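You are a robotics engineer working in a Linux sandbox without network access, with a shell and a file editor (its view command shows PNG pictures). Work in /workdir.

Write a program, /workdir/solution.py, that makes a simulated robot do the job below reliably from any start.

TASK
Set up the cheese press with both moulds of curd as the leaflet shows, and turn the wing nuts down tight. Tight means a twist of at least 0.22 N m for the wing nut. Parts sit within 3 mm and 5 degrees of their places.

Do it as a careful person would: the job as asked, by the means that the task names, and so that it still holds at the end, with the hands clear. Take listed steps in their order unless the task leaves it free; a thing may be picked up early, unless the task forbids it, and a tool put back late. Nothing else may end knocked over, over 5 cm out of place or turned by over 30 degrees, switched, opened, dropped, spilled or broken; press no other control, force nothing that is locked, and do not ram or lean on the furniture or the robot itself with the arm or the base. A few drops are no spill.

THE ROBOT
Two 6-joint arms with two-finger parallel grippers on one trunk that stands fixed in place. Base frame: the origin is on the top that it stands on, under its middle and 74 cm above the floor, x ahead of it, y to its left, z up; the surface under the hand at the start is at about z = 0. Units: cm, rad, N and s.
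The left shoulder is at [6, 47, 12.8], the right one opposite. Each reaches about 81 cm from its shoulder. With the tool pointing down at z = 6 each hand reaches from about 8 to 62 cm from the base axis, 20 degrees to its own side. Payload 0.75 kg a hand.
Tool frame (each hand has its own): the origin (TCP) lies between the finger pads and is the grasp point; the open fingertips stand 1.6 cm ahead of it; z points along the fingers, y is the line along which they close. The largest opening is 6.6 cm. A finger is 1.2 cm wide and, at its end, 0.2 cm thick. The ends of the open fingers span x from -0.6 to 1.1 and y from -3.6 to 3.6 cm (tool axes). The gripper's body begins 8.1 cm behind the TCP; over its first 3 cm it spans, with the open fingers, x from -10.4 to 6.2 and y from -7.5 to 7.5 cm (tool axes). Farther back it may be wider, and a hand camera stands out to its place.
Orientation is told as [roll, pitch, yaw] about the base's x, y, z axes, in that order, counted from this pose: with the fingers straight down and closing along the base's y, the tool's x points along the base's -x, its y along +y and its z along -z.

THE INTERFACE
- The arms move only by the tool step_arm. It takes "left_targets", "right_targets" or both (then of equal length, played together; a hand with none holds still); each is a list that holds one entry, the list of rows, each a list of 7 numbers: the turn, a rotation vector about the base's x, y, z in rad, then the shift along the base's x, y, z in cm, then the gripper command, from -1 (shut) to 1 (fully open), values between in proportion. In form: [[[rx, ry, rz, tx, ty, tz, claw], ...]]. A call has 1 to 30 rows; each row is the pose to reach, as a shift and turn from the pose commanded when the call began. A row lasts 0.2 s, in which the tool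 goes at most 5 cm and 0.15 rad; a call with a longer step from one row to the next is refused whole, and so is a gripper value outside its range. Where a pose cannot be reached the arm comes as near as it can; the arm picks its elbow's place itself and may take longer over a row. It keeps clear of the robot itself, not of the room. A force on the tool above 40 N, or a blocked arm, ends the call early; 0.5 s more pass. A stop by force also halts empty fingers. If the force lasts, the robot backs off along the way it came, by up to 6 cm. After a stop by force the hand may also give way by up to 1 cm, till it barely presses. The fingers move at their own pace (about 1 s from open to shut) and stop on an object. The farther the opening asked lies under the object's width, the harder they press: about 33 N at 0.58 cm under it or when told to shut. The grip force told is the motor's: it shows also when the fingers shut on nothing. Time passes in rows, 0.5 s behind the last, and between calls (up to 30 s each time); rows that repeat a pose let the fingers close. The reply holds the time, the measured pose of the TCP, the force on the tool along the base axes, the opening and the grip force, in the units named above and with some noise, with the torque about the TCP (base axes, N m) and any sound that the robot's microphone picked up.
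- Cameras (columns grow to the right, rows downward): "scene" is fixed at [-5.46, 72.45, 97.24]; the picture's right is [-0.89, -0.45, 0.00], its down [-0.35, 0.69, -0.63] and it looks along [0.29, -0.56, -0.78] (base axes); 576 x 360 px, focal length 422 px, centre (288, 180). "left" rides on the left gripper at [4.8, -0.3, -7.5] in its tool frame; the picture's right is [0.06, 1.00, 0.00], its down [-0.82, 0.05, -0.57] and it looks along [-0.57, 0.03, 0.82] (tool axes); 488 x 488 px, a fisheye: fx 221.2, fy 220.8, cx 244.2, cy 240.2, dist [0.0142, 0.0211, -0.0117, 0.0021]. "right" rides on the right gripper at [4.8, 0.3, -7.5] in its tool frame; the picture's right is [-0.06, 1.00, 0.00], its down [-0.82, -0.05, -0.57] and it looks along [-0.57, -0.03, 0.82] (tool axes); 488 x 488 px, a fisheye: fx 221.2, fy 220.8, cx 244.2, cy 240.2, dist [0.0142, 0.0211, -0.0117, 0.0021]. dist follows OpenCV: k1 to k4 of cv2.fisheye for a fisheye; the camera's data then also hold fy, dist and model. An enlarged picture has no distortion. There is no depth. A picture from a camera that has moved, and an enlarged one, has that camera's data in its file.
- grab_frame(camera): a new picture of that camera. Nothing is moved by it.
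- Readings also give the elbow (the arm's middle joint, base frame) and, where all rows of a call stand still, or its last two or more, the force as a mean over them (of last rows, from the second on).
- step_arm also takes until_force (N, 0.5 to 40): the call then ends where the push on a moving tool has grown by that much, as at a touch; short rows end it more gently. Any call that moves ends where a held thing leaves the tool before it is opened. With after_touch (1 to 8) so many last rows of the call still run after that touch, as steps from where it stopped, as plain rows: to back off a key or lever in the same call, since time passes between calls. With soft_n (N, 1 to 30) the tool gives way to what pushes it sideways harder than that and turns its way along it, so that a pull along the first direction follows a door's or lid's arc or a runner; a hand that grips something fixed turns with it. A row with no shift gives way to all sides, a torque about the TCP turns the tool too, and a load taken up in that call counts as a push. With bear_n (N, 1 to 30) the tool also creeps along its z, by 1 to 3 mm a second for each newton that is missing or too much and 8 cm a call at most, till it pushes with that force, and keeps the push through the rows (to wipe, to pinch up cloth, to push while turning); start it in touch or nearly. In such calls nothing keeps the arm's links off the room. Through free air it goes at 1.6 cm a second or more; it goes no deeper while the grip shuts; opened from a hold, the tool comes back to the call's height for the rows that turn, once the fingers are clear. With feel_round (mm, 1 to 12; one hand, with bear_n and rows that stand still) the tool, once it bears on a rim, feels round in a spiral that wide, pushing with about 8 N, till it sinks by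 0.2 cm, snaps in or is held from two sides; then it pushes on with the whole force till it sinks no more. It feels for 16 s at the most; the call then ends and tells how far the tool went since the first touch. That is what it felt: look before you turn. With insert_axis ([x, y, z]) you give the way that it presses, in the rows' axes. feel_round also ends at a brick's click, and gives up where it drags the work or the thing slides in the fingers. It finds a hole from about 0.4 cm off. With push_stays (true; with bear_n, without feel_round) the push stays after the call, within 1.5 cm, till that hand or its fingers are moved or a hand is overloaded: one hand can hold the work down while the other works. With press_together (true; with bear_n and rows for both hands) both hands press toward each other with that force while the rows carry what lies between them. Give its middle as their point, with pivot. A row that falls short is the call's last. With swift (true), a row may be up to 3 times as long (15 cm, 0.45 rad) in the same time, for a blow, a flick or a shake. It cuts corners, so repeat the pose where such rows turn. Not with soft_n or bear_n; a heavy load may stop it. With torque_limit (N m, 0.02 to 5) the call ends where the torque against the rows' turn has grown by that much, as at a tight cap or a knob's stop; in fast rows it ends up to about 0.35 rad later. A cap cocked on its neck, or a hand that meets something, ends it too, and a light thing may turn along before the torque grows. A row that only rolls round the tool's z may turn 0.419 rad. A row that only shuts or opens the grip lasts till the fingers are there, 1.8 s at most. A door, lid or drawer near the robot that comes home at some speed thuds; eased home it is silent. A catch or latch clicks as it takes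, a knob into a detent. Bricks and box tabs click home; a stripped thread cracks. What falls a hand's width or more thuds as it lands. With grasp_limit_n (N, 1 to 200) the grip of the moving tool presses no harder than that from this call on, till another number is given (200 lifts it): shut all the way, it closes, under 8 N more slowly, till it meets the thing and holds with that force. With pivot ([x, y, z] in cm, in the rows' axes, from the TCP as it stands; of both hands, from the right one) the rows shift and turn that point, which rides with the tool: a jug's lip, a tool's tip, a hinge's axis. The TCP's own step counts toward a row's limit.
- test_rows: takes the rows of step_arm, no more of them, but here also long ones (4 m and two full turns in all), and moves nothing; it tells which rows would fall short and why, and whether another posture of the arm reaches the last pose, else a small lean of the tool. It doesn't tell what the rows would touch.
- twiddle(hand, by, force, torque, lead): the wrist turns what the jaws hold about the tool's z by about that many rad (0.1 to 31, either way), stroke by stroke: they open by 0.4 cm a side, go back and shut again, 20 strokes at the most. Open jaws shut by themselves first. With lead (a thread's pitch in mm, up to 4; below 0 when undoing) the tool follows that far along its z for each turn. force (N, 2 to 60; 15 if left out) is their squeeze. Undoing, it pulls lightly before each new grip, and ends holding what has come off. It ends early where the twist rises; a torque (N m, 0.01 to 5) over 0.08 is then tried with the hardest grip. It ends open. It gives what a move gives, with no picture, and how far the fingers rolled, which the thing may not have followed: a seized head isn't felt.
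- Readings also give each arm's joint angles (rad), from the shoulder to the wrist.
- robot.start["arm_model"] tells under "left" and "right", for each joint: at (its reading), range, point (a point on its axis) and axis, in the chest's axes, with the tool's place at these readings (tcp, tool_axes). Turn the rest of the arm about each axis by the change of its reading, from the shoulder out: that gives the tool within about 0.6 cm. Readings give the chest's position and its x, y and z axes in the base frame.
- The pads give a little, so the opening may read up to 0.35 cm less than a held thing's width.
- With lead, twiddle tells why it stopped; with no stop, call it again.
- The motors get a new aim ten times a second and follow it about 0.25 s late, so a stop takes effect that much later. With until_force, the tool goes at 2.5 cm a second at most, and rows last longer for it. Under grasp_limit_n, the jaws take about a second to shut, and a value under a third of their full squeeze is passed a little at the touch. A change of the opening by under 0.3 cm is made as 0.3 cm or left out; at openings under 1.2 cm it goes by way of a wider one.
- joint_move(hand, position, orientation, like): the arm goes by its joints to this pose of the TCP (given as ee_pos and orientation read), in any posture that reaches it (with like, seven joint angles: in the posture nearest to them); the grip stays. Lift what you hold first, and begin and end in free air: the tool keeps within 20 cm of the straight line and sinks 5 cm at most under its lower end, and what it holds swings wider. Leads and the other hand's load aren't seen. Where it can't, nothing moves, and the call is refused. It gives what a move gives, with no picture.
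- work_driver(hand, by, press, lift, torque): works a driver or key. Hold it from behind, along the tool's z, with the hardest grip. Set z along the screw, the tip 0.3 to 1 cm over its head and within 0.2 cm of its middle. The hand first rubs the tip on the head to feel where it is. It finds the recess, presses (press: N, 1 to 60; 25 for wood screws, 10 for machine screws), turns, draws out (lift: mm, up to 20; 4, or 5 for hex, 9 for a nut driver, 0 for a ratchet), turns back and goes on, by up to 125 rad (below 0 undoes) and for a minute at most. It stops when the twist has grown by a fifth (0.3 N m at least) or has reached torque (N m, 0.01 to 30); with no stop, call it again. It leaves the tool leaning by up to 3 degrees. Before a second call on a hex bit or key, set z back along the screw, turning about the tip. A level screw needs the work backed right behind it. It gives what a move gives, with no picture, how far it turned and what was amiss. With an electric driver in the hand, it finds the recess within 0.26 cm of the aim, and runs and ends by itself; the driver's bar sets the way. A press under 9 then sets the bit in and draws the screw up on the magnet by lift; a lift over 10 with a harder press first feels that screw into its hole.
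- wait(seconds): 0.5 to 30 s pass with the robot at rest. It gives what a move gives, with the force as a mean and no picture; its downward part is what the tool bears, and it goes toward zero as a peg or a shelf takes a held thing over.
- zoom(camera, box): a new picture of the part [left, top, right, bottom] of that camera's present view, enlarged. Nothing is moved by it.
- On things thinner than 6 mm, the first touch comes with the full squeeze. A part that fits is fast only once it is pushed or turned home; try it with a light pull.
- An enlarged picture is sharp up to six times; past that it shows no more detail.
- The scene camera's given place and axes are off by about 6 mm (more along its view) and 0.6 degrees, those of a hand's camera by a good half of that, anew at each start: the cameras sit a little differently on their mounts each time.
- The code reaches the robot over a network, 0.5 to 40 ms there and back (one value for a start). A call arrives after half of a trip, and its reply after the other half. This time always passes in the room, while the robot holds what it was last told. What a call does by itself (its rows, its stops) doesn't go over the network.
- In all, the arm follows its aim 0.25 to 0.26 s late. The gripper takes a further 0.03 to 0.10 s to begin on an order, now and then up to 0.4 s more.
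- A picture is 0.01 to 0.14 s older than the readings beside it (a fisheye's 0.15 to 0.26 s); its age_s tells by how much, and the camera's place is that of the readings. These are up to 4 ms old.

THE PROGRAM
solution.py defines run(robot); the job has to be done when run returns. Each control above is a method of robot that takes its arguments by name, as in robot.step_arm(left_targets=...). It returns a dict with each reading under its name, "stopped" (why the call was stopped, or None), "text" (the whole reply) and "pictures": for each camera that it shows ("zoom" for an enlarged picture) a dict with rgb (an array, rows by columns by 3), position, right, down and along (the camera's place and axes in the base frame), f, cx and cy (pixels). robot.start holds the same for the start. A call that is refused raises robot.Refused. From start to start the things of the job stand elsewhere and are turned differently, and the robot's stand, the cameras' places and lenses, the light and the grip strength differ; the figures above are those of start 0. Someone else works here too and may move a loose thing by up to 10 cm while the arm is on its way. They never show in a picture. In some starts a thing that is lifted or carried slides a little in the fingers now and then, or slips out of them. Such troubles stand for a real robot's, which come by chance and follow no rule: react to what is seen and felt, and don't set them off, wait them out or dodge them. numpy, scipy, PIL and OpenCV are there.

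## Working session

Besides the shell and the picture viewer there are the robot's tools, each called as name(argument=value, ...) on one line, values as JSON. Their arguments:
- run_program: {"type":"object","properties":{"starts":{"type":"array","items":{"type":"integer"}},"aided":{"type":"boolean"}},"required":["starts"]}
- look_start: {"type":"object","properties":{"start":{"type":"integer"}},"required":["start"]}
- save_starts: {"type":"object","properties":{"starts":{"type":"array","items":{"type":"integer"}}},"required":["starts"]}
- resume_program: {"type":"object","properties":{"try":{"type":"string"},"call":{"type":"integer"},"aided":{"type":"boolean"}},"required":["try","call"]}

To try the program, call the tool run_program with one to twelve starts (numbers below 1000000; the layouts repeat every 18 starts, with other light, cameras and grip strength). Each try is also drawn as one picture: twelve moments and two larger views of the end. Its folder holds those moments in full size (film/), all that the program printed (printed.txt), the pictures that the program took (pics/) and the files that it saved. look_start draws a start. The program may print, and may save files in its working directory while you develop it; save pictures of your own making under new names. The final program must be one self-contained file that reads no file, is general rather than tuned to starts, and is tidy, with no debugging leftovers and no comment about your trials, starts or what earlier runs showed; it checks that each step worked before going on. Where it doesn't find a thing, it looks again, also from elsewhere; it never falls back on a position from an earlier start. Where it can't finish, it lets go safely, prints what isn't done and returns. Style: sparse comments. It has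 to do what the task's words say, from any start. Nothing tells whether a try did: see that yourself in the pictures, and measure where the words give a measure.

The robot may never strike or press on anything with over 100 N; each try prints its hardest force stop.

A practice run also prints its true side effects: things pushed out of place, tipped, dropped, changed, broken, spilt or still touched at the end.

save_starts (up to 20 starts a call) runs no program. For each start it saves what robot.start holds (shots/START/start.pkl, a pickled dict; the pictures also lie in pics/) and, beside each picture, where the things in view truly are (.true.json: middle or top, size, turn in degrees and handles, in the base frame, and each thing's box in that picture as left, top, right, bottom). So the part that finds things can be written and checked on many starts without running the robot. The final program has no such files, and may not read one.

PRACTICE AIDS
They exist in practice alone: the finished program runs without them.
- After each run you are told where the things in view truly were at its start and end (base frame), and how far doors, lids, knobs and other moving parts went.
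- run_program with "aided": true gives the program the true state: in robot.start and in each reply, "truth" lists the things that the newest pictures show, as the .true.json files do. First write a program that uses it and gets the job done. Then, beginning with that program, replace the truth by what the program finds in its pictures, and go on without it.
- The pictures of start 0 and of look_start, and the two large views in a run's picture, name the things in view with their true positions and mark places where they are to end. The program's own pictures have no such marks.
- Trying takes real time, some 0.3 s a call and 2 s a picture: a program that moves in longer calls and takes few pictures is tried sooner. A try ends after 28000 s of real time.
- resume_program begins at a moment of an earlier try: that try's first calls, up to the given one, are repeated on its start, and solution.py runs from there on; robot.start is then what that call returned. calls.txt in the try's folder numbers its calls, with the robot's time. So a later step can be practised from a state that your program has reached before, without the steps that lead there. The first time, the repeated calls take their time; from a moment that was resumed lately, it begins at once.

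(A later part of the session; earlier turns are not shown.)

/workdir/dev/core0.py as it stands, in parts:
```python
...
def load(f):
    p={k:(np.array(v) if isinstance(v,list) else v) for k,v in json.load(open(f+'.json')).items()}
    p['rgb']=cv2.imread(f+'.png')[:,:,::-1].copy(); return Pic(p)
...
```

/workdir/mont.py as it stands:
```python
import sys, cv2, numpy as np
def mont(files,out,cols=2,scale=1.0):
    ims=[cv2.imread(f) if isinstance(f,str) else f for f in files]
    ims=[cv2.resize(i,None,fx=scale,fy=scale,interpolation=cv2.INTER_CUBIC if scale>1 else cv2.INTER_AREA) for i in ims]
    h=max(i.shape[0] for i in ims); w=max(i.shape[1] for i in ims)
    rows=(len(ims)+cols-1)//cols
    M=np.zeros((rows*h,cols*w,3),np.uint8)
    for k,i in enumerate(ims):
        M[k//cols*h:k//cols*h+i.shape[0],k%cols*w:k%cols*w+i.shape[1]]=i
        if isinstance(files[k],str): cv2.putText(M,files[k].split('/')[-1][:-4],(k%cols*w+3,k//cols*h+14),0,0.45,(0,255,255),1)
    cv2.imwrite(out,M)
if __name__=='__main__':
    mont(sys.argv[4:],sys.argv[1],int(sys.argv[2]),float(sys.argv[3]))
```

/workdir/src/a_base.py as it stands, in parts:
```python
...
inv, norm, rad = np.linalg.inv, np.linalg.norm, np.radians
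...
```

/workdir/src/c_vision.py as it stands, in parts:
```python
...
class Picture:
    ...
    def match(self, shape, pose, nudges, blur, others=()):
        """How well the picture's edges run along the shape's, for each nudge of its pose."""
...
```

run_program(starts=[126,127,128,129,130,131], aided=true)

```text
start 126: the program ran to its end; ended at 527 s after 400 calls; force stops 0; side effects: cheese mould2 is still touched; picture: runs/018_start126/film.png
truly, at the start (base frame, cm): whey pan middle [8.5, 16.8, 1.2], turned -119.0 degrees; press bar middle [39.6, -27.9, 1.0], turned -117.0 degrees; cheese mould middle [40.9, 9.5, 2.6], turned -82.0 degrees; follower middle [32.0, 40.7, 2.0], turned -88.0 degrees; press spring middle [15.0, -23.0, 1.5], turned -104.0 degrees; spring collar middle [7.4, -18.5, 0.5], turned -107.0 degrees; cheese mould middle [26.7, 29.3, 2.6], turned -77.0 degrees; follower middle [21.6, 46.3, 2.0], turned -92.0 degrees; press spring middle [24.3, -23.1, 1.5], turned -100.0 degrees; spring collar middle [25.7, -32.0, 0.5], turned -130.0 degrees; wing nut middle [14.4, -35.8, 1.3], turned -85.0 degrees; wing nut middle [20.9, -42.4, 1.3], turned -88.0 degrees; leaflet middle [50.7, 38.3, 13.3], turned -96.0 degrees; water jug middle [63.0, -50.0, 10.5], turned -75.0 degrees
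truly, at the end (base frame, cm): whey pan middle [24.9, 0.1, 3.0], turned -90.0 degrees; press bar middle [39.6, -27.9, 1.0], turned -117.0 degrees; cheese mould middle [24.9, -3.9, 4.8], turned -50.0 degrees; follower middle [32.3, 40.7, 2.0], turned -88.0 degrees; press spring middle [15.0, -23.0, 1.5], turned -104.0 degrees; spring collar middle [7.4, -18.5, 0.5], turned -107.0 degrees; cheese mould middle [32.6, 40.3, 6.7], turned -42.0 degrees; follower middle [21.6, 46.3, 2.0], turned -92.0 degrees; press spring middle [24.3, -23.1, 1.5], turned -100.0 degrees; spring collar middle [25.7, -32.0, 0.5], turned -130.0 degrees; wing nut middle [14.4, -35.8, 1.3], turned -85.0 degrees; wing nut middle [20.9, -42.4, 1.3], turned -88.0 degrees; leaflet middle [50.7, 38.3, 13.3], turned -96.0 degrees
TROUBLE the follower could not be put in its place

start 127: the program ran to its end; ended at 321 s after 245 calls; force stops 0; side effects: none; picture: runs/018_start127/film.png
truly, at the start (base frame, cm): whey pan middle [21.5, 34.7, 1.2], turned -99.0 degrees; press bar middle [49.8, -10.4, 1.0], turned -114.0 degrees; cheese mould middle [36.6, 30.7, 2.6], turned -59.0 degrees; follower middle [35.8, 48.9, 2.0], turned -103.0 degrees; press spring middle [19.6, -5.5, 1.5], turned -84.0 degrees; spring collar middle [15.6, -14.9, 0.5], turned -77.0 degrees; cheese mould middle [39.7, 40.3, 2.6], turned -62.0 degrees; follower middle [23.6, 49.1, 2.0], turned -98.0 degrees; press spring middle [17.8, 0.7, 1.5], turned -89.0 degrees; spring collar middle [24.7, -18.8, 0.5], turned -103.0 degrees; wing nut middle [14.1, -29.2, 1.3], turned -72.0 degrees; wing nut middle [17.8, -22.3, 1.3], turned -71.0 degrees; leaflet middle [55.8, 48.0, 13.3], turned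 -92.0 degrees
truly, at the end (base frame, cm): whey pan middle [29.9, 10.1, 3.0], turned 90.0 degrees; press bar middle [49.8, -10.4, 1.0], turned -114.0 degrees; cheese mould middle [29.9, 6.2, 4.8], turned -147.0 degrees; follower middle [30.0, 6.1, 7.2], turned -176.0 degrees; press spring middle [19.6, -5.5, 1.5], turned -84.0 degrees; spring collar middle [15.6, -14.9, 0.5], turned -77.0 degrees; cheese mould middle [29.8, 14.0, 4.8], turned 45.0 degrees; follower middle [29.8, 14.0, 7.2], turned -40.0 degrees; press spring middle [17.8, 0.7, 1.5], turned -89.0 degrees; spring collar middle [24.7, -18.8, 0.5], turned -103.0 degrees; wing nut middle [14.1, -29.2, 1.3], turned -72.0 degrees; wing nut middle [17.8, -22.3, 1.3], turned -71.0 degrees; leaflet middle [55.8, 48.0, 13.3], turned -92.0 degrees
TROUBLE the bar could not be put in its place

start 128: the program ran to its end; ended at 1242 s after 731 calls; force stops 0; side effects: none; picture: runs/018_start128/film.png
truly, at the start (base frame, cm): whey pan middle [17.1, 27.6, 1.2], turned -116.0 degrees; press bar middle [39.3, -34.5, 1.0], turned -99.0 degrees; cheese mould middle [44.0, 10.8, 2.6], turned -103.0 degrees; follower middle [45.3, 38.1, 2.0], turned -64.0 degrees; press spring middle [19.0, -12.1, 1.5], turned -76.0 degrees; spring collar middle [20.8, -26.8, 0.5], turned -108.0 degrees; cheese mould middle [45.0, 27.4, 2.6], turned -101.0 degrees; follower middle [36.6, 43.3, 2.0], turned -69.0 degrees; press spring middle [25.9, -17.1, 1.5], turned -70.0 degrees; spring collar middle [26.8, -28.3, 0.5], turned -64.0 degrees; wing nut middle [13.4, -36.3, 1.3], turned -89.0 degrees; wing nut middle [31.0, -39.9, 1.3], turned -69.0 degrees; leaflet middle [62.4, 16.9, 13.3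], turned -93.0 degrees; water jug middle [68.0, -50.0, 10.5], turned -75.0 degrees
truly, at the end (base frame, cm): whey pan middle [30.0, 0.1, 3.0], turned -90.0 degrees; press bar middle [39.3, -34.5, 1.0], turned -99.0 degrees; cheese mould middle [29.8, -3.2, 5.3], turned -77.0 degrees; follower middle [45.3, 38.1, 2.0], turned -64.0 degrees; press spring middle [19.0, -12.1, 1.5], turned -76.0 degrees; spring collar middle [20.8, -26.8, 0.5], turned -108.0 degrees; cheese mould middle [45.0, 27.4, 2.6], turned -101.0 degrees; follower middle [36.6, 43.3, 2.0], turned -69.0 degrees; press spring middle [25.9, -17.1, 1.5], turned -70.0 degrees; spring collar middle [26.8, -28.3, 0.5], turned -64.0 degrees; wing nut middle [13.4, -36.3, 1.3], turned -89.0 degrees; wing nut middle [31.0, -39.9, 1.3], turned -69.0 degrees
TROUBLE the mould could not be put in its place

start 129: the program ran to its end; ended at 577 s after 435 calls; force stops 0; side effects: cheese collar1 is still touched; picture: runs/018_start129/film.png
truly, at the start (base frame, cm): whey pan middle [12.7, 18.2, 1.2], turned -124.0 degrees; press bar middle [36.9, -30.2, 1.0], turned -118.0 degrees; cheese mould middle [34.8, 18.0, 2.6], turned -89.0 degrees; follower middle [26.0, 32.6, 2.0], turned -93.0 degrees; press spring middle [18.6, -24.4, 1.5], turned -95.0 degrees; spring collar middle [19.1, -28.9, 0.5], turned -81.0 degrees; cheese mould middle [26.7, 22.1, 2.6], turned -107.0 degrees; follower middle [34.7, 31.5, 2.0], turned -54.0 degrees; press spring middle [23.5, -22.1, 1.5], turned -70.0 degrees; spring collar middle [23.7, -29.6, 0.5], turned -83.0 degrees; wing nut middle [4.9, -32.8, 1.3], turned -60.0 degrees; wing nut middle [20.6, -41.7, 1.3], turned -66.0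 degrees; leaflet middle [54.8, 31.1, 13.3], turned -94.0 degrees; water jug middle [63.0, -50.0, 10.5], turned -75.0 degrees
truly, at the end (base frame, cm): whey pan middle [24.9, 0.1, 3.0], turned -90.0 degrees; press bar middle [25.0, 0.1, 10.2], turned -90.0 degrees; cheese mould middle [24.9, -3.8, 4.8], turned -102.0 degrees; follower middle [25.0, -3.8, 7.2], turned -135.0 degrees; press spring middle [25.0, -10.7, 12.7], turned -140.0 degrees; spring collar middle [18.8, -29.1, 2.3], turned -81.0 degrees; cheese mould middle [24.9, 4.1, 4.8], turned -2.0 degrees; follower middle [24.8, 4.1, 7.2], turned 36.0 degrees; press spring middle [25.0, 10.8, 12.7], turned -168.0 degrees; spring collar middle [23.7, -29.6, 0.5], turned -83.0 degrees; wing nut middle [4.9, -32.8, 1.3], turned -60.0 degrees; wing nut middle [20.6, -41.7, 1.3], turned -66.0 degrees; leaflet middle [54.8, 31.1, 13.3], turned -94.0 degrees
TROUBLE a pose is out of reach

start 130: the program ran to its end; ended at 109 s after 78 calls; force stops 0; side effects: cheese pan is still touched; picture: runs/018_start130/film.png
truly, at the start (base frame, cm): whey pan middle [21.4, 22.6, 1.2], turned -85.0 degrees; press bar middle [36.4, -33.2, 1.0], turned -79.0 degrees; cheese mould middle [32.2, 16.1, 2.6], turned -91.0 degrees; follower middle [31.9, 33.9, 2.0], turned -83.0 degrees; press spring middle [8.9, -22.1, 1.5], turned -69.0 degrees; spring collar middle [18.2, -32.3, 0.5], turned -71.0 degrees; cheese mould middle [32.0, 25.0, 2.6], turned -90.0 degrees; follower middle [21.8, 39.2, 2.0], turned -93.0 degrees; press spring middle [21.0, -25.2, 1.5], turned -120.0 degrees; spring collar middle [29.1, -31.4, 0.5], turned -79.0 degrees; wing nut middle [9.3, -30.9, 1.3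], turned -76.0 degrees; wing nut middle [23.2, -43.4, 1.3], turned -76.0 degrees; leaflet middle [48.4, 31.5, 13.3], turned -96.0 degrees
truly, at the end (base frame, cm): whey pan middle [21.2, 22.9, 3.1], turned -84.0 degrees; press bar middle [36.4, -33.2, 1.0], turned -79.0 degrees; cheese mould middle [32.2, 16.1, 2.6], turned -91.0 degrees; follower middle [31.9, 33.9, 2.0], turned -83.0 degrees; press spring middle [8.9, -22.1, 1.5], turned -69.0 degrees; spring collar middle [18.2, -32.3, 0.5], turned -71.0 degrees; cheese mould middle [32.0, 25.0, 2.6], turned -90.0 degrees; follower middle [21.8, 39.2, 2.0], turned -93.0 degrees; press spring middle [21.0, -25.2, 1.5], turned -120.0 degrees; spring collar middle [29.1, -31.4, 0.5], turned -79.0 degrees; wing nut middle [9.3, -30.9, 1.3], turned -76.0 degrees; wing nut middle [23.2, -43.4, 1.3], turned -76.0 degrees; leaflet middle [48.4, 31.5, 13.3], turned -96.0 degrees
TROUBLE there is no free way for the hand

start 131: the program ran to its end; ended at 909 s after 595 calls; force stops 0; side effects: none; picture: runs/018_start131/film.png
truly, at the start (base frame, cm): whey pan middle [15.1, 19.6, 1.2], turned -52.0 degrees; press bar middle [41.0, -23.7, 1.0], turned -102.0 degrees; cheese mould middle [36.3, 22.1, 2.6], turned -92.0 degrees; follower middle [35.6, 43.0, 2.0], turned -95.0 degrees; press spring middle [19.6, -24.7, 1.5], turned -122.0 degrees; spring collar middle [26.9, -33.6, 0.5], turned -71.0 degrees; cheese mould middle [33.4, 31.4, 2.6], turned -89.0 degrees; follower middle [27.2, 39.6, 2.0], turned -62.0 degrees; press spring middle [24.4, -23.2, 1.5], turned -72.0 degrees; spring collar middle [30.6, -27.4, 0.5], turned -116.0 degrees; wing nut middle [20.9, -41.8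, 1.3], turned -110.0 degrees; wing nut middle [34.2, -42.6, 1.3], turned -74.0 degrees; leaflet middle [58.8, 30.2, 13.3], turned -106.0 degrees; water jug middle [68.0, -50.0, 10.5], turned -75.0 degrees
truly, at the end (base frame, cm): whey pan middle [29.9, 0.1, 3.0], turned -90.0 degrees; press bar middle [30.0, -0.1, 10.2], turned -90.0 degrees; cheese mould middle [29.9, -3.7, 4.8], turned -136.0 degrees; follower middle [30.0, 3.8, 7.2], turned -18.0 degrees; press spring middle [30.1, 10.8, 12.7], turned -131.0 degrees; spring collar middle [30.0, 10.8, 14.8], turned 14.0 degrees; cheese mould middle [29.9, 3.9, 4.8], turned 1.0 degrees; follower middle [29.9, -3.6, 7.2], turned -92.0 degrees; press spring middle [29.9, -10.8, 12.7], turned -24.0 degrees; spring collar middle [30.0, -10.8, 14.8], turned -89.0 degrees; wing nut middle [20.9, -41.8, 1.3], turned -110.0 degrees; wing nut middle [30.0, -10.8, 16.5], turned 115.0 degrees
TROUBLE the wing nut could not be put in its place
```

```bash
cd /workdir && for s in 126 127; do echo == $s; grep -v -E "^\[[0-9]+\] +(settle|down|sight|confirm|fingers)" runs/018_start$s/notes.txt | cut -c1-200 | tail -42; done
```

```text
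== 126
[135]  close 0.73 60 [ 0.06 -0.02  0.01]
[139] entry 0.40 [ 0.16  0.29 -0.17] [-0.07  0.03  0.21] [-0.1  0.5 -0.4]
[146] placed mould 0.80 94 [ 0.45  0.79 -0.  ] [-0.07  0.02  0.01] [25.44 -3.74  2.29]
[146] plan mould left 1.57 lean 10.00  [27.21 29.33  4.87] [25.31  3.86  7.21]
[157] take [0.27 0.05 0.29]
[160] hold mould 5.73 0.76 75 [ 0.03 -0.07 -0.03] [ 0.02  0.07 -0.02]
[164] hold mould 5.73 0.76 74 [ 0.07 -0.01  0.01] [ 0.   -0.01 -0.  ]
[165] seat whey pan 0.99 86 [ 0.28 -0.09 -0.05]
[166]  close 1.00 37 [ 0.02 -0.01  0.01]
[170] entry 0.40 [0.98 0.57 0.03] [-0.16  0.25 -0.06] [-1.5  3.6  7.3]
[176] placed mould 0.68 75 [-0.65  0.37  0.  ] [-0.03  0.01  0.11] [25.35  4.34  2.32]
[176] plan follower left 4.03 lean 0.00  [32.4  40.91  4.41] [25.45 -4.    9.45]
[186] plan follower left 4.03 lean 0.00  [32.59 40.94  4.5 ] [25.45 -4.    9.45]
[195] plan follower left 4.03 lean 0.00  [32.63 40.96  4.52] [25.45 -4.    9.45]
[205] plan follower left 4.04 lean 0.00  [32.62 40.9   4.52] [25.45 -4.    9.45]
[215] plan follower left 4.04 lean 0.00  [32.65 40.93  4.51] [25.45 -4.    9.45]
[219] trouble the follower was not where it had been seen
[224] plan follower left 4.04 lean 0.00  [32.66 40.95  4.51] [25.45 -4.    9.45]
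[233] plan follower left 4.04 lean 0.00  [32.68 40.93  4.52] [25.45 -4.    9.45]
[242] plan follower left 4.04 lean 0.00  [32.68 40.94  4.52] [25.45 -4.    9.45]
[252] plan follower left 4.04 lean 0.00  [32.68 40.93  4.49] [25.45 -4.    9.45]
[261] plan follower left 4.04 lean 0.00  [32.71 40.92  4.52] [25.45 -4.    9.45]
[265] trouble the follower was not where it had been seen
[270] plan follower left 4.04 lean 0.00  [32.74 40.86  4.54] [25.45 -4.    9.45]
[279] plan follower left 4.02 lean 0.00  [32.66 40.79  4.54] [25.45 -4.    9.45]
[288] plan follower left 4.02 lean 0.00  [32.68 40.88  4.57] [25.45 -4.    9.45]
[297] plan follower left 4.04 lean 0.00  [32.76 40.87  4.52] [25.45 -4.    9.45]
[306] plan follower left 4.04 lean 0.00  [32.79 40.84  4.52] [25.45 -4.    9.45]
[310] trouble the follower was not where it had been seen
[315] plan follower left 4.04 lean 0.00  [32.79 40.85  4.53] [25.45 -4.    9.45]
[324] plan follower left 4.04 lean 0.00  [32.78 40.99  4.53] [25.45 -4.    9.45]
[333] plan follower left 4.04 lean 0.00  [32.81 40.81  4.54] [25.45 -4.    9.45]
[342] plan follower left 4.04 lean 0.00  [32.83 40.84  4.52] [25.45 -4.    9.45]
[351] plan follower left 4.04 lean 0.00  [32.84 40.82  4.51] [25.45 -4.    9.45]
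[355] trouble the follower was not where it had been seen
[360] plan follower left 4.04 lean 0.00  [32.86 40.85  4.52] [25.45 -4.    9.45]
[369] plan follower left 4.04 lean 0.00  [32.85 40.81  4.54] [25.45 -4.    9.45]
[378] plan follower left 4.04 lean 0.00  [32.9  40.83  4.53] [25.45 -4.    9.45]
[387] plan follower left 4.04 lean 0.00  [32.86 40.83  4.53] [25.45 -4.    9.45]
[396] plan follower left 4.04 lean 0.00  [32.92 40.79  4.53] [25.45 -4.    9.45]
[400] trouble the follower was not where it had been seen
[400] TROUBLE the follower could not be put in its place
== 127
[89] seat press 1.00 37 [ 0.06 -0.07  0.14]
[101] entry 0.58 [ 0.14 -0.29  0.17] [-0.    0.06  0.44] [-2.9  4.7  6.5]
[107] felt None [-0.05  0.1   0.05] [-7.2 12.5 10.9]
[113] placed whey pan 0.46 180 [-3.16 -1.6  -0.45] [ 0.07 -0.07  0.29] [30.24 10.47  2.19]
[113] plan mould left 1.20 lean 0.00  [36.67 31.46  4.79] [30.43  6.34  7.31]
[125] take [-0.02 -0.1   0.04]
[128] hold mould 5.61 0.77 88 [0.42 0.13 0.02] [-0.07 -0.03 -0.09]
[132] hold mould 5.61 0.73 91 [0.   0.07 0.01] [ 0.01 -0.   -0.  ]
[133] seat whey pan 0.71 226 [ 0.01 -0.09 -0.1 ]
[134]  close 0.72 60 [0.01 0.01 0.02]
[137] entry 0.40 [ 0.42  0.31 -0.02] [-0.07  0.21 -0.15] [0.3 0.9 4.8]
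[143] placed mould 0.71 92 [0.22 0.44 0.  ] [-0.07 -0.11  0.06] [30.16  6.55  2.37]
[143] plan mould left 1.46 lean 0.00  [39.57 40.58  4.79] [30.36 14.49  7.39]
[154] take [0.1  0.01 0.1 ]
[157] hold mould 5.61 0.73 89 [ 0.17 -0.18  0.04] [ 0.02 -0.02 -0.03]
[161] hold mould 5.61 0.76 90 [ 0.05  0.07 -0.01] [ 0.01 -0.    0.  ]
[162] seat whey pan 0.84 141 [-0.12  0.03 -0.23]
[163]  close 0.76 50 [-0.    0.01  0.02]
[167] entry 0.40 [ 0.16  0.31 -0.06] [-0.12  0.11  0.02] [-0.6 -0.9 -0.3]
[173] placed mould 0.77 83 [-0.49  0.41  0.  ] [-0.03 -0.1   0.09] [29.96 14.44  2.35]
[173] plan follower left 3.48 lean 0.00  [35.73 49.27  4.27] [30.23  6.28  9.53]
[184] take [ 0.08 -0.08  0.37]
[187] hold follower 2.63 0.85 62 [0.24 0.07 0.01] [ 0.   -0.02  0.08]
[190] hold follower 2.63 0.74 61 [-0.09  0.02 -0.01] [-0.    0.01  0.01]
[191] seat mould 0.87 54 [-0.02  0.01  0.01]
[192]  close 0.81 43 [-0.    0.02 -0.09]
[201] entry 2.20 [-0.71 -0.09  0.07] [ 0.04 -0.11  2.17] [-0.3 -0.6  0.8]
[210] placed follower 0.94 36 [0.35 0.09 0.  ] [-0.01 -0.04  0.09] [30.18  6.63  5.38]
[210] plan follower left 3.65 lean 0.00  [23.58 49.41  4.2 ] [30.13 14.71  9.5 ]
[224] take [ 0.07 -0.06 -0.  ]
[227] hold follower 2.65 0.86 61 [0.32 0.15 0.  ] [ 0.07 -0.03  0.02]
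[231] hold follower 2.63 0.83 63 [-0.37  0.12  0.01] [0.03 0.02 0.13]
[232] seat mould 0.89 46 [ 0.03 -0.04  0.02]
[233]  close 0.96 46 [-0.01 -0.   -0.07]
[236] entry 2.20 [-0.2  -0.12  0.38] [-0.08 -0.01  1.91] [ 0.6 -0.3  0.9]
[245] placed follower 1.00 37 [ 0.19 -0.26 -0.  ] [-0.06  0.    0.09] [29.77 14.54  5.39]
[245] trouble no hand can bring the bar to its place
[245] trouble no hand can bring the bar to its place
[245] trouble no hand can bring the bar to its place
[245] trouble no hand can bring the bar to its place
[245] trouble no hand can bring the bar to its place
[245] TROUBLE the bar could not be put in its place
```

```bash
cd /workdir && cat > dev/calls.py <<'E'
import sys,pickle,numpy as np
np.set_printoptions(precision=2,suppress=True,linewidth=220)
run,a,b,side=sys.argv[1],int(sys.argv[2]),int(sys.argv[3]),sys.argv[4]
thing=sys.argv[5] if len(sys.argv)>5 else None
L=pickle.load(open(f'/workdir/runs/{run}/log.pkl','rb'))
for n,name,k,r in L[a:b+1]:
    rows=k.get(side+'_targets',[[None]])[0]
    o={x:v for x,v in k.items() if not x.endswith('targets') and x not in('box','position','orientation','like')}
    s=f"{n} {name[:4]} "+(f"n{len(rows)} {np.array(rows[-1][3:])} " if rows[0] else '')+(str(o) if o else '')
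    if side+'_ee_pos' in r: s+=f" t{r['time_s']} p{np.array(r[side+'_ee_pos'])} w{r[side+'_grip_width']} g{r[side+'_finger_force']} F{np.array(r[side+'_wrist_force'])} "+(r['stopped'] or '')[:70]+''.join(l for l in r.get('text','').split('\n') if l.startswith('heard'))
    if thing: s+=' '+' '.join(f"{t['centre']} t{t['tilt']}" for t in r.get('truth',[]) if thing in t['name'] and (side+'_ee_pos' not in r or np.linalg.norm(np.array(t['centre'][:2])-r[side+'_ee_pos'][:2])<6.5))
    print(s)
E
python dev/calls.py 018_start126 166 180 left mould; python mont.py tmp/a.png 3 0.8 runs/018_start126/s0166* runs/018_start126/s0176* runs/018_start126/s0146*
```

```text
166 zoom {'camera': 'left'} [25.0, -4.0, 4.8] t0 [25.2, 3.3, 8.9] t2
167 step n3 [ 0.04  0.51 -1.82 -1.  ]  t233.2 p[24.85  3.95  9.14] w5.73 g19.1 F[ 1.4 -1.6 -0.2]  [25.0, 3.9, 6.9] t1
168 step n3 [ 0.14 -0.13 -0.86 -1.  ]  t234.3 p[24.88  3.69  8.17] w5.73 g18.9 F[ 0.8 -1.9 -0.2]  [25.0, 3.6, 5.9] t2
169 step n2 [-0.01  0.2   0.02 -1.  ]  t235.2 p[24.87  3.85  8.13] w5.73 g18.5 F[0.3 0.6 0.3]  [25.0, 3.8, 5.9] t2
170 step n4 [-0.08  0.15 -1.96 -1.  ]  t236.6 p[24.76  4.04  7.08] w5.73 g18.8 F[-1.5  3.6  7.3]  [24.9, 4.0, 4.8] t1
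171 step n2 [-0.04  0.05 -0.54 -1.  ]  t237.5 p[24.77  4.03  7.07] w5.73 g19.0 F[-1.3  1.7 13.9]  [24.9, 4.0, 4.8] t1
172 step n2 [-0.01 -0.01 -0.25 -1.  ]  t238.4 p[24.82  4.04  6.97] w5.73 g19.3 F[-1.   4.1 14.7]  [24.9, 4.0, 4.8] t0
173 step n2 [-0.09 -0.05  0.4  -1.  ]  t239.4 p[24.83  4.03  6.97] w5.73 g19.3 F[ 0.7  1.9 12.1]  [24.9, 4.0, 4.8] t0
174 step n3 [0. 0. 0. 1.]  t240.7 p[24.81  4.07  6.21] w6.6 g0.1 F[ 0.2 -0.3  1.2]  [24.9, 4.0, 4.8] t0
175 step n4 [ 0.26 -0.08  4.45  1.  ]  t242.0 p[24.76  4.27  9.11] w6.6 g0.1 F[-0.7 -0.1 -1.5]  [24.9, 4.0, 4.8] t0
176 zoom {'camera': 'left'} [24.9, -3.9, 4.8] t0 [24.9, 4.0, 4.8] t0
177 step n3 [0.   0.   0.   0.39]  t245.7 p[24.76  4.18  9.35] w5.58 g19.1 F[ 0.3 -1.3  0.1]  [24.9, 4.2, 5.0] t3
178 step n3 [-0.1   0.33  5.5   0.39]  t247.1 p[24.84  4.18 14.61] w5.58 g18.8 F[-0.6  0.2 -2.2]  [24.9, 4.1, 10.2] t3
179 step n14 [ 6.11 36.26 -1.43  0.39]  t250.4 p[30.96 40.4  14.78] w5.58 g18.7 F[ 2.1 -1.6 -0.1]  [31.9, 40.8, 10.7] t17
180 step n3 [ 0.9  -0.1  -7.11  0.39]  t251.6 p[32.51 40.3   9.4 ] w5.64 g20.1 F[-3.6  1.3 27.7]  [32.5, 40.6, 6.6] t0
```

View /workdir/tmp/a.png

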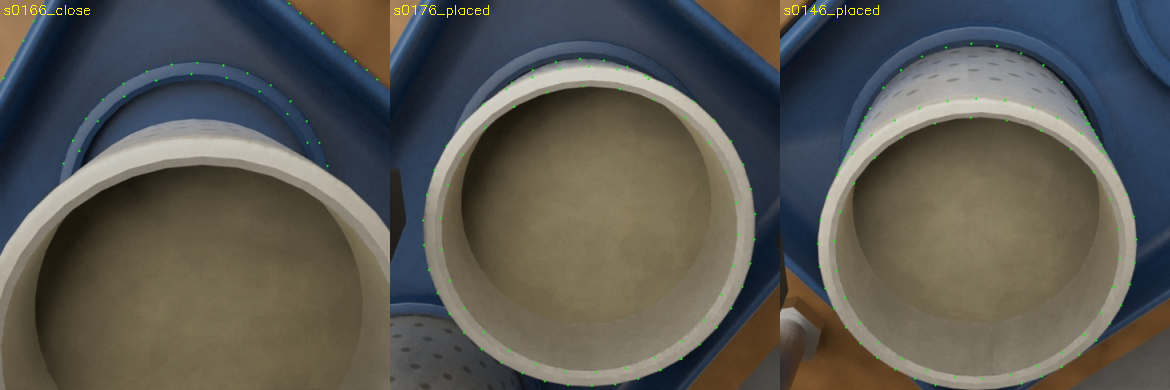

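```bash
cd /workdir && s=128; grep -v -E "^\[[0-9]+\] +(sight|confirm|fingers)" runs/018_start$s/notes.txt | cut -c1-170 | head -64
```

```text
[103] plan whey pan left 2.91 lean 0.00  [13.35 29.31  2.31] [25.87 -0.21  4.46]
[112]   settle 0.97 [ 0.02  0.01  0.   -0.13  0.13 -0.41] [0.   0.   0.   4.12 0.   0.  ]
[113] take [-0.06 -0.03  0.06]
[116] hold whey pan 0.24 0.80 140 [-0.83  0.26 -0.31] [-0.02  0.04 -0.04]
[120] hold whey pan 0.24 0.84 140 [0.49 0.13 0.04] [-0.   -0.01  0.03]
[121] seat press 1.00 38 [0.1  0.11 0.06]
[124]   settle 1.40 [ 0.02  0.01  0.   -0.05  0.07 -0.61] [0. 0. 0. 0. 0. 0.]
[125] entry 0.58 [0.03 0.05 0.13] [-0.04  0.15  0.18] [-1.1  1.2 -1.4]
[126]   down 0.12 [-0.05  0.13  0.05] [ 0.  -2.3  7.7] 
[127]   down 0.37 [-0.04  0.14  0.06] [ 0.  -2.  12.6] 
[131] placed whey pan 0.89 130 [ 0.34 -0.53 -0.28] [-0.04  0.09  0.07] [30.73  0.37  1.98]
[131] plan mould left 1.69 lean 10.00  [44.82 10.79  5.16] [30.7  -3.57  7.23]
[141]   settle 0.36 [ 0.01  0.   -0.    0.01  0.05 -0.3 ] [ 0.    0.    0.   -2.25  0.    0.  ]
[142] take [ 0.04 -0.03  0.3 ]
[145] hold mould 5.74 0.72 95 [-0.01 -0.24  0.01] [-0.04  0.   -0.09]
[147] trouble the left hand was stopped on its way
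[293] trouble not found: mould
[439] trouble not found: mould
[585] trouble not found: mould
[731] trouble not found: mould
[731] TROUBLE the mould could not be put in its place
```

```bash
cd /workdir && python dev/calls.py 018_start128 143 150 left mould; ls runs/018_start128/film; echo; for s in 129 130 131; do echo == $s; grep -v -E "^\[[0-9]+\] +(settle|down|sight|confirm|fingers)" runs/018_start$s/notes.txt | cut -c1-170 | tail -5; done
```

```text
143 step n3 [ 0.  0.  0. -1.] {'grasp_limit_n': 20} t204.4 p[44.27 11.14  4.48] w5.74 g21.3 F[0.3 0.8 5.2]  [44.0, 10.8, 2.6] t0
144 step n3 [ 0.37 -0.16  3.53 -1.  ]  t205.5 p[44.24 11.24  5.94] w5.74 g20.5 F[ 0.  -0.6 -2.5]  [43.9, 10.9, 4.1] t1
145 zoom {'camera': 'left'} [43.9, 10.9, 4.1] t1 [45.0, 27.4, 2.6] t0
146 step n3 [-0.02  0.48  6.02 -1.  ]  t206.9 p[44.14 11.35 12.06] w5.74 g20.7 F[ 0.6 -0.2 -2.2]  [43.8, 11.0, 10.2] t0
147 step n8 [-14.25 -14.89  -0.76  -1.  ]  t209.4 p[30.38 -3.36 12.71] w0.0 g15.5 F[-1.5  2.3 -0.3] stopped in row 8 (left hand): the held thing left the tool; the comman [29.8, -3.2, 5.3] t11
148 step n10 [ 3.53 12.32 15.9  -1.  ]  t212.0 p[34.15  8.3  27.98] w0.0 g16.1 F[ 0.9 -0.9 -1. ]  
149 grab {'camera': 'left'} [29.8, -3.2, 5.3] t11 [45.0, 27.4, 2.6] t0
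150 step n17 [-13.62  41.11  -2.14  -1.  ]  t216.4 p[20.49 49.85 27.67] w0.0 g15.5 F[ 0.6 -0.3  1.3]  
00_0s.png
01_36s.png
02_89s.png
03_136s.png
04_192s.png
05_271s.png
06_430s.png
07_599s.png
08_741s.png
09_873s.png
10_1077s.png
11_1242s.png

== 129
[422] plan collar right 6.09 lean 20.00  [ 19.26 -28.71   1.85] [24.33 10.24 16.15]
[432] take [0.13 0.03 0.13]
[435] hold collar 2.48 0.91 50 [0.36 1.37 0.03] [-0.03 -0.05 -0.01]
[435] trouble a pose is out of reach
[435] TROUBLE a pose is out of reach
== 130
[65] plan whey pan left 3.05 lean 0.00  [16.43 21.43  2.54] [20.06 -5.67  4.46]
[75] take [0.09 0.01 0.22]
[78] hold whey pan 0.23 0.77 142 [-0.43 -0.58 -0.39] [ 0.01  0.04 -0.23]
[78] trouble there is no free way for the hand
[78] TROUBLE there is no free way for the hand
== 131
[591] plan wing nut right 0.92 lean 0.00 relay [ 20.88 -41.6    2.58] [14.   -0.    2.46]
[592] trouble the right hand did not get there
[592] plan wing nut right 2.50 lean 10.00 relay [ 21.07 -41.66   2.64] [11.14 -8.14  2.52]
[594] trouble the robot refused a move: row 1 steps farther than a row can; nothing moved
[594] TROUBLE the wing nut could not be put in its place
```

View /workdir/runs/018_start128/film.png

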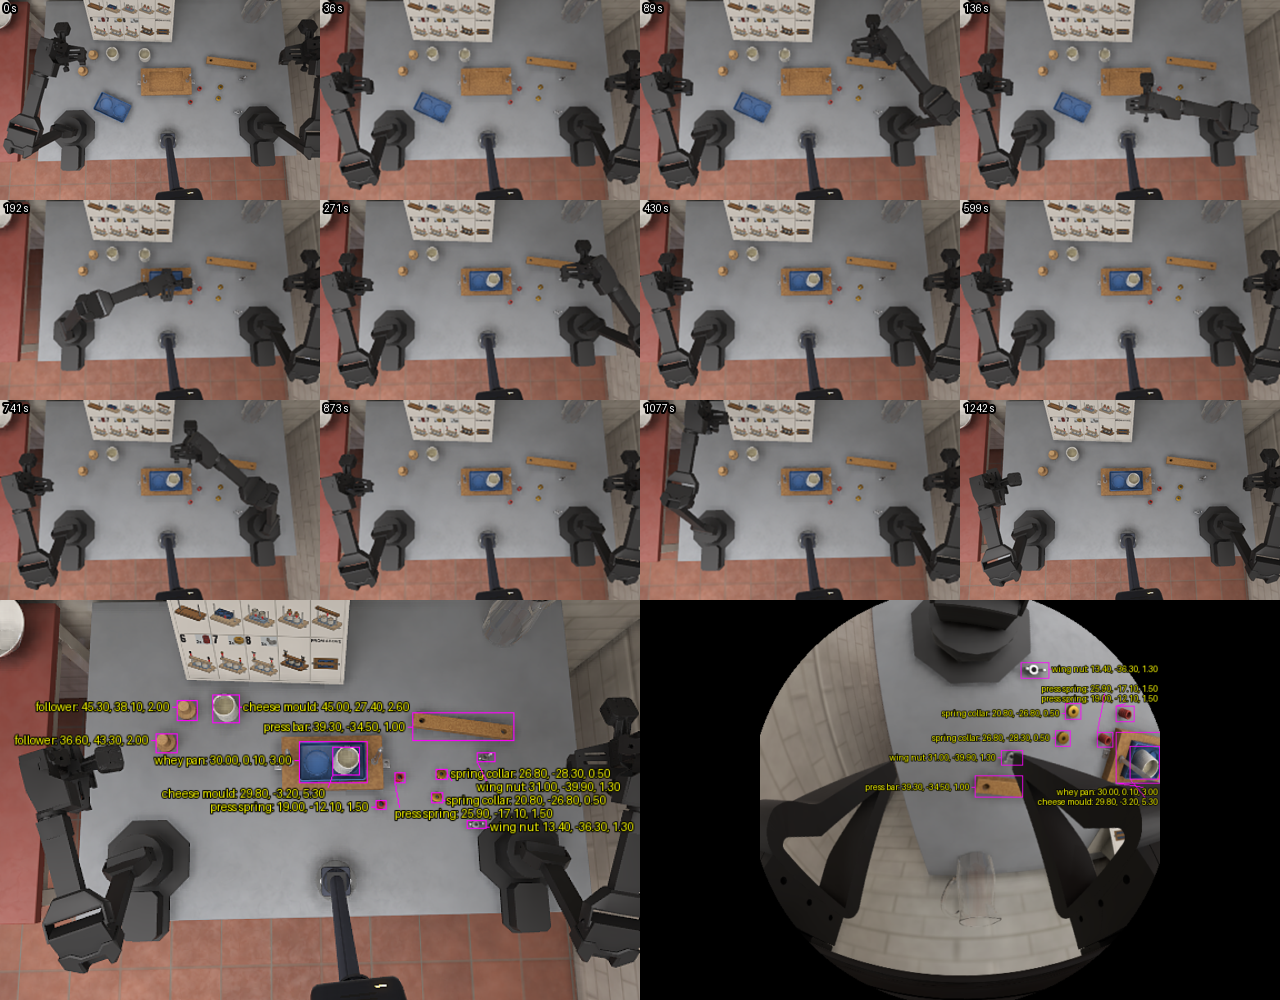

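```bash
cd /workdir && grep -l "left the tool" runs/*/calls.txt; cat > dev/slips.py <<'E'
import sys,pickle,glob,numpy as np,re
for run in sorted(glob.glob(f'/workdir/runs/{sys.argv[1]}*')):
    try: L=pickle.load(open(run+'/log.pkl','rb'))
    except Exception: continue
    out=[]
    for n,name,k,r in L[1:]:
        h=[l for l in r.get('text','').split('\n') if l.startswith('heard')]
        if (r.get('stopped') and 'torque' not in r['stopped']) or h: out.append((n,(r.get('stopped') or '')[:64],h))
    print(run.split('/')[-1],out)
    for l in open(run+'/notes.txt'):
        m=re.match(r'\[(\d+)\] hold (.*?) ([\d.]+) ([\d.]+) \d+ \[(.*?)\] \[(.*?)\]',l)
        if m:
            a,d=[np.array(m[i].split(),float) for i in (5,6)]
            if np.abs(a).max()>2.5 or np.abs(d).max()>0.25 or float(m[4])<0.6: print('   ',l.strip())
E
python dev/slips.py 01
```

```text
010_start0 []
    [93] hold whey pan 0.23 0.73 73 [-1.53 -0.47 -0.19] [-0.04  0.11 -0.37]
011_start6 []
012_start0 [(85, 'stopped in row 6 (left hand): the held thing left the tool; the ', ['heard: thud'])]
    [84] hold whey pan 0.23 0.72 97 [-0.43  0.89  0.01] [-0.03  0.09 -0.35]
013_start0 []
014_start0 [(427, 'stopped in row 2 (left hand): it sank and bears again, or is hel', []), (491, 'stopped in row 9 (right hand): the held thing left the tool; the', ['heard: thud'])]
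    [376] hold spring 2.09 0.69 63 [ 0.65 -2.61  0.01] [-0.06 -0.03  0.02]
    [403] hold spring 2.06 0.71 64 [-0.16 -2.64 -0.03] [-0.06  0.05 -0.09]
    [406] hold spring 2.06 0.71 65 [-0.64 -4.64 -0.03] [-0.26  0.03  0.1 ]
015_start0 [(31, 'the grip shut on nothing', [])]
016_start0 [(81, 'stopped in row 3 (right hand): the held thing left the tool; the', [])]
    [18] hold wing nut 4.29 0.82 80 [0.16 0.65 0.03] [ 0.02 -0.01  0.32]
017_start0 [(93, 'stopped in row 3 (right hand): the held thing left the tool; the', [])]
018_start126 []
018_start127 []
018_start128 [(147, 'stopped in row 8 (left hand): the held thing left the tool; the ', [])]
018_start129 [(204, 'stopped in row 2 (left hand): it sank and bears again, or is hel', []), (266, 'stopped in row 5 (right hand): the held thing left the tool; the', [])]
    [190] hold follower 2.64 0.62 62 [-0.54  5.9   0.01] [0.33 0.06 0.56]
018_start130 []
018_start131 []
    [330] hold spring 2.09 0.75 63 [  4.16 -17.16  -0.1 ] [-0.91 -0.14  0.35]
    [334] hold spring 2.09 0.71 57 [ 4.25 -3.08 -0.06] [-0.18 -0.2   0.02]
```

```bash
cd /workdir && grep -v -E "^\[[0-9]+\] +(settle|down|sight|confirm|fingers)" runs/018_start131/notes.txt | cut -c1-170 | sed -n '/plan wing/,$p'
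```

```text
[482] plan wing nut right 0.96 lean 0.00  [ 34.18 -42.35   2.49] [ 29.9  -10.66  17.76]
[494] take [0.14 0.07 0.23]
[497] hold wing nut 4.28 0.65 77 [0.09 0.03 1.12] [-0.01  0.04  0.  ]
[501] hold wing nut 4.28 0.83 78 [-0.41 -0.11  0.  ] [ 0.07  0.01 -0.11]
[502] seat press 0.94 89 [-0.12  0.01  0.02]
[503]  close 0.88 26 [-0.01 -0.03 -0.01]
[507]   sink [-0.07 -0.15  1.21] [-0.3 -0.1  0.4] [0.   0.   0.   0.   0.   0.17] [29.7, -10.9, 17.6] 121 0
[508]   sink [-0.03 -0.1   0.98] [ 0.3 -0.8  3.1] [ 0.    2.78  0.   -0.75  0.    0.17] [29.8, -10.9, 17.4] 121 0
[509]   sink [-0.02 -0.1   0.98] [-1.7 -1.5  4.8] [ 0.    9.72  0.   -0.83  0.    0.17] [29.8, -10.9, 17.4] 121 0
[510]   sink [-0.02 -0.09  0.97] [-3.6 -4.  10.1] [ 0.   13.1   4.3  -0.83 -6.42  0.17] [29.8, -10.8, 17.4] 121 0
[512] first 2.80 [ 0.14 -0.13  0.61] [-2.1 -1.8  5.2] [0.09 0.05 0.08]  [30.0, -10.8, 17.1] 160 0
[515] pull 0.01 [ 2.   3.6 -4.1] 4.30 [30.0, -10.8, 17.1] 160 0
[520] stroke 0.74 [ 29.92 -10.76  17.65] 4.32 -0.04 0.05 [-0.9 -1.6  0.2] [30.0, -10.8, 17.1] 28 0
[524] stroke 1.73 [ 29.91 -10.75  17.59] 4.32 -0.01 0.05 [-2.3 -2.   0.3] [30.0, -10.8, 17.0] -151 0
[528] stroke 2.72 [ 29.88 -10.7   17.53] 4.30 -0.03 0.07 [-0.1 -1.5 -0.2] [30.0, -10.8, 17.0] 30 0
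[532] stroke 3.72 [ 29.92 -10.78  17.51] 4.30 -0.03 0.06 [-1.  -1.7  0. ] [30.0, -10.8, 16.9] -148 0
[536] stroke 4.71 [ 29.9  -10.73  17.45] 4.32 -0.05 0.12 [ 0.7 -0.8  0.3] [30.0, -10.8, 16.8] 33 0
[540] stroke 5.71 [ 29.93 -10.77  17.49] 4.32 -0.01 0.09 [-0.4 -2.3 -0.1] [30.0, -10.8, 16.8] -147 0
[544] stroke 6.70 [ 29.92 -10.76  17.45] 4.32 -0.06 0.09 [-1.4 -2.1 -0.2] [30.0, -10.8, 16.7] 34 0
[548] stroke 7.70 [ 29.95 -10.77  17.45] 4.32 -0.02 0.06 [-0.8 -3.   2.6] [30.0, -10.8, 16.7] -145 0
[552] stroke 8.69 [ 29.92 -10.75  17.45] 4.32 -0.03 0.06 [ 0. -2.  0.] [30.0, -10.8, 16.6] 34 0
[556] stroke 9.69 [ 29.95 -10.78  17.41] 4.32 -0.02 0.06 [-0.4 -2.4 -1. ] [30.0, -10.8, 16.5] -146 0
[560] stroke 10.22 [ 29.9  -10.71  17.47] 4.34 -0.01 -0.25 [-0.9 -0.4  0.4] [30.0, -10.8, 16.5] 117 0
[564]   creep 0.541 0.022 4.28 [0.38 0.36 0.3 ] [30.0, -10.8, 16.5] 117 0
[567]   creep 0.569 0.023 4.28 [0.4  0.38 0.3 ] [30.0, -10.8, 16.5] 115 0
[571] placed wing nut 0.89 79 [-0.47 -0.34  3.03] [-0.11 -0.04  0.03] [ 29.84 -10.73  15.39]
[571] plan wing nut right 0.92 lean 0.00 relay [ 20.92 -41.71   2.4 ] [14.   -0.    2.46]
[586] take [ 0.54  0.13 -2.06]
[586] trouble the fingers did not get round the wing nut
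[587] trouble the right hand did not get there
[588] trouble the right hand did not get there
[591] plan wing nut right 0.92 lean 0.00 relay [ 20.88 -41.6    2.58] [14.   -0.    2.46]
[592] trouble the right hand did not get there
[592] plan wing nut right 2.50 lean 10.00 relay [ 21.07 -41.66   2.64] [11.14 -8.14  2.52]
[594] trouble the robot refused a move: row 1 steps farther than a row can; nothing moved
[594] TROUBLE the wing nut could not be put in its place
```

```bash
cd /workdir && python dev/calls.py 018_start131 566 594 right | cut -c1-150; python - <<'E'
import pickle
L=pickle.load(open('/workdir/runs/018_start131/log.pkl','rb'))
for n in (572,574,575,576,577,580,581,582): print(n,L[n][3].get('right_joint angles'), [l for l in L[n][3]['text'].split('\n') if not l.startswith(('left','right','chest','time','truth'))][:3])
E
python dev/calls.py 018_start129 264 268 right | cut -c1-200; grep -n -A12 "^\[26[0-9]\]" runs/018_start129/notes.txt | cut -c1-160 | head -20
```

```text
566 step n2 [ 0.  0.  0. -1.]  t852.9 p[ 29.9  -10.86  17.31] w4.28 g26.1 F[-0.6 -2.1  0.2] 
567 step n2 [ 0.  0.  0. -1.]  t853.9 p[ 29.9  -10.86  17.31] w4.28 g26.9 F[ 0.  -2.1  0.5] 
568 step n2 [-0.  0.  0. -1.]  t854.8 p[ 29.91 -10.86  17.31] w4.3 g26.6 F[ 0.5 -0.4  1.2] 
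569 step n3 [0.   0.   0.   0.58]  t856.1 p[ 30.04 -10.74  17.29] w5.18 g0.1 F[1.4 0.4 1. ] 
570 step n4 [-0.03  0.19  4.91  0.58]  t857.5 p[ 30.09 -10.59  21.38] w5.18 g0.0 F[ 1.5 -0.2 -0.3] 
571 zoom {'camera': 'right'}
572 step n3 [0.   0.   0.   0.73]  t865.6 p[ 30.1  -10.5   21.68] w5.69 g0.0 F[ 1.7  0.8 -0.4] 
573 step n13 [ -9.18 -31.08  -9.44   0.73]  t869.0 p[ 20.71 -41.47  13.42] w5.69 g0.0 F[0.7 1.3 1.1] 
574 step n3 [-0.06 -0.33 -6.82  0.73]  t870.1 p[ 20.66 -41.85   6.67] w5.69 g0.1 F[-0.8  0.5  0.4] 
575 grab {'camera': 'right'}
576 zoom {'camera': 'right'}
577 step n2 [-0.34  0.1  -1.37  0.73]  t871.9 p[ 20.36 -41.92   5.28] w5.69 g0.0 F[0.5 0.  0.5] 
578 step n3 [ 0.03  0.09 -0.89  0.73]  t873.0 p[ 20.31 -41.82   4.54] w5.69 g0.2 F[ 0.6 -0.2  1.7] 
579 step n3 [ 0.11 -0.08 -1.13  0.73]  t873.8 p[ 20.3  -41.82   4.53] w5.69 g0.0 F[ 0.5 -1.6  1.2] 
580 step n6 [ 0.59  0.08 -1.63  0.73]  t874.7 p[ 20.29 -41.83   4.52] w5.69 g0.1 F[-0.1 -1.2  0.9] 
581 step n2 [ 0.93  0.18 -0.65  0.73]  t875.5 p[ 20.28 -41.83   4.51] w5.69 g0.1 F[ 0.2 -0.3  0.9] 
582 step n2 [ 0.9   0.16 -0.45  0.73]  t876.2 p[ 20.27 -41.83   4.5 ] w5.69 g0.1 F[ 0.2 -0.4  1.6] 
583 step n2 [ 0.87  0.13 -0.25  0.73]  t877.0 p[ 20.26 -41.83   4.5 ] w5.69 g0.0 F[ 0.  -0.5  0.4] 
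584 step n10 [-1.9  -0.58 -2.43  0.73]  t877.9 p[ 20.25 -41.81   4.48] w5.69 g0.1 F[ 0.8 -0.8  1.6] 
585 step n10 [-2.18 -0.67 -2.11  0.73]  t878.8 p[ 20.24 -41.82   4.47] w5.69 g0.0 F[ 1.  -0.7  0.2] 
586 step n10 [-2.43 -0.74 -1.78  0.73]  t879.8 p[ 20.23 -41.82   4.46] w5.69 g0.0 F[ 0.6 -1.7  1.5] 
587 step n10 [24.48 -0.66 11.08  0.73]  t882.4 p[ 44.5  -42.2   14.97] w5.69 g0.0 F[-3.  -0.2 -1.1] 
588 step n7 [-8.75 -1.26 12.6   0.73]  t884.4 p[ 36.16 -43.93  27.29] w5.69 g0.1 F[ 0.2  0.2 -1.3] 
589 step n3 [-4.23 -0.04 -0.48  0.73]  t885.5 p[ 32.03 -43.82  27.45] w5.69 g0.2 F[ 2.9 -0.3  1.5] 
590 grab {'camera': 'right'}
591 zoom {'camera': 'right'}
592 step n9 [-17.03  -0.3  -18.5    0.73]  t894.9 p[ 16.22 -43.62  10.37] w5.69 g0.0 F[1.4 0.5 0.4] 
593 step n2 [1.51 0.57 1.76 0.73]  t902.7 p[ 17.36 -43.13  11.72] w5.69 g0.1 F[-1.5 -1.3 -1.9] 
594 step n28 [2.23 1.35 0.63 0.73]  t908.8 p[ 19.68 -41.8   12.58] w5.69 g0.1 F[-1.1 -0.5 -0.6] 
572 [0.981, 0.276, 0.0, 1.241, 0.016, 1.632, 0.56] []
574 [0.325, -0.557, 0.0, 2.642, 0.012, 1.044, 0.667] []
575 None ['taken']
576 None ['3.66 times; it has an f, cx and cy of its own']
577 [0.325, -0.504, 0.0, 2.665, 0.014, 1.002, 0.677] []
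580 [0.335, -0.485, 0.0, 2.684, 0.012, 0.96, 0.681] []
581 [0.335, -0.485, 0.0, 2.684, 0.012, 0.96, 0.681] []
582 [0.335, -0.485, 0.0, 2.686, 0.012, 0.96, 0.681] []
264 step n3 [ 0.41  0.24  2.73 -1.  ]  t341.5 p[ 36.66 -29.93   3.15] w3.57 g27.3 F[ 1.1  0.2 -4.1] 
265 grab {'camera': 'right'}
266 step n13 [-7.92 29.83 17.64 -1.  ]  t343.7 p[ 39.99 -17.96   9.35] w0.0 g21.4 F[0.8 0.1 0.4] stopped in row 5 (right hand): the held thing left the tool; the comma
267 step n14 [ 4.84  0.84 17.99 -1.  ]  t347.2 p[ 45.06 -16.66  27.12] w0.0 g21.1 F[2.8 2.5 1.3] 
268 grab {'camera': 'right'}
131:[261]   settle 0.18 [-0.    0.   -0.   -0.06 -0.04 -0.15] [0. 0. 0. 0. 0. 0.]
132:[262] take [0.1  0.05 0.38]
133:[265] hold bar 3.57 0.86 73 [ 0.09 -0.75  0.7 ] [-0.16 -0.07 -0.01]
134:[266] trouble the right hand was stopped on its way
135:[268] confirm bar [ 38.18 -28.18  -0.25] 64.73 0.95 0.95
136:[268] plan bar right 1.31 lean 0.00  [ 38.25 -27.96   1.87] [24.64  0.23 11.31]
137-[271] confirm bar [ 37.84 -28.37  -0.04] 64.82 0.92 0.92
138-[275]   settle 1.42 [-0.01  0.01  0.   -0.08 -0.15 -0.4 ] [ 0.    0.    0.   -4.46  0.    1.77]
139-[276] take [ 0.08 -0.06  0.03]
140-[279] hold bar 3.57 0.86 73 [ 0.03 -0.72  0.1 ] [-0.14 -0.06 -0.12]
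141-[281] hold bar 3.57 0.88 73 [-0.01  0.07  0.01] [-0.01 -0.01 -0.01]
142-[282] seat press 0.96 54 [0.01 0.03 0.06]
143-[285]   settle 29.20 [-0.01  0.   -0.    0.19  0.2  -0.45] [ 0.    0.    0.   -4.52 -9.35  0.  ]
144-[286]   settle 3.75 [-0.02  0.01 -0.    0.04 -0.01 -0.45] [0. 0. 0. 0. 0. 0.]
145-[287] entry 6.92 [ 0.82 -0.7   0.14] [-0.01  0.01  6.84] [-1.1 -2.5 -1.4]
146-[288]   down 0.00 [-0.08 -0.1   6.06] [-2.  -4.2 -2.2] 
147-[289]   down 0.00 [-0.07 -0.07  5.41] [ 0.5  2.9 -1.1] 
148-[290]   down 0.00 [ 0.11 -0.01  4.76] [3.3 5.9 0.6] 
```

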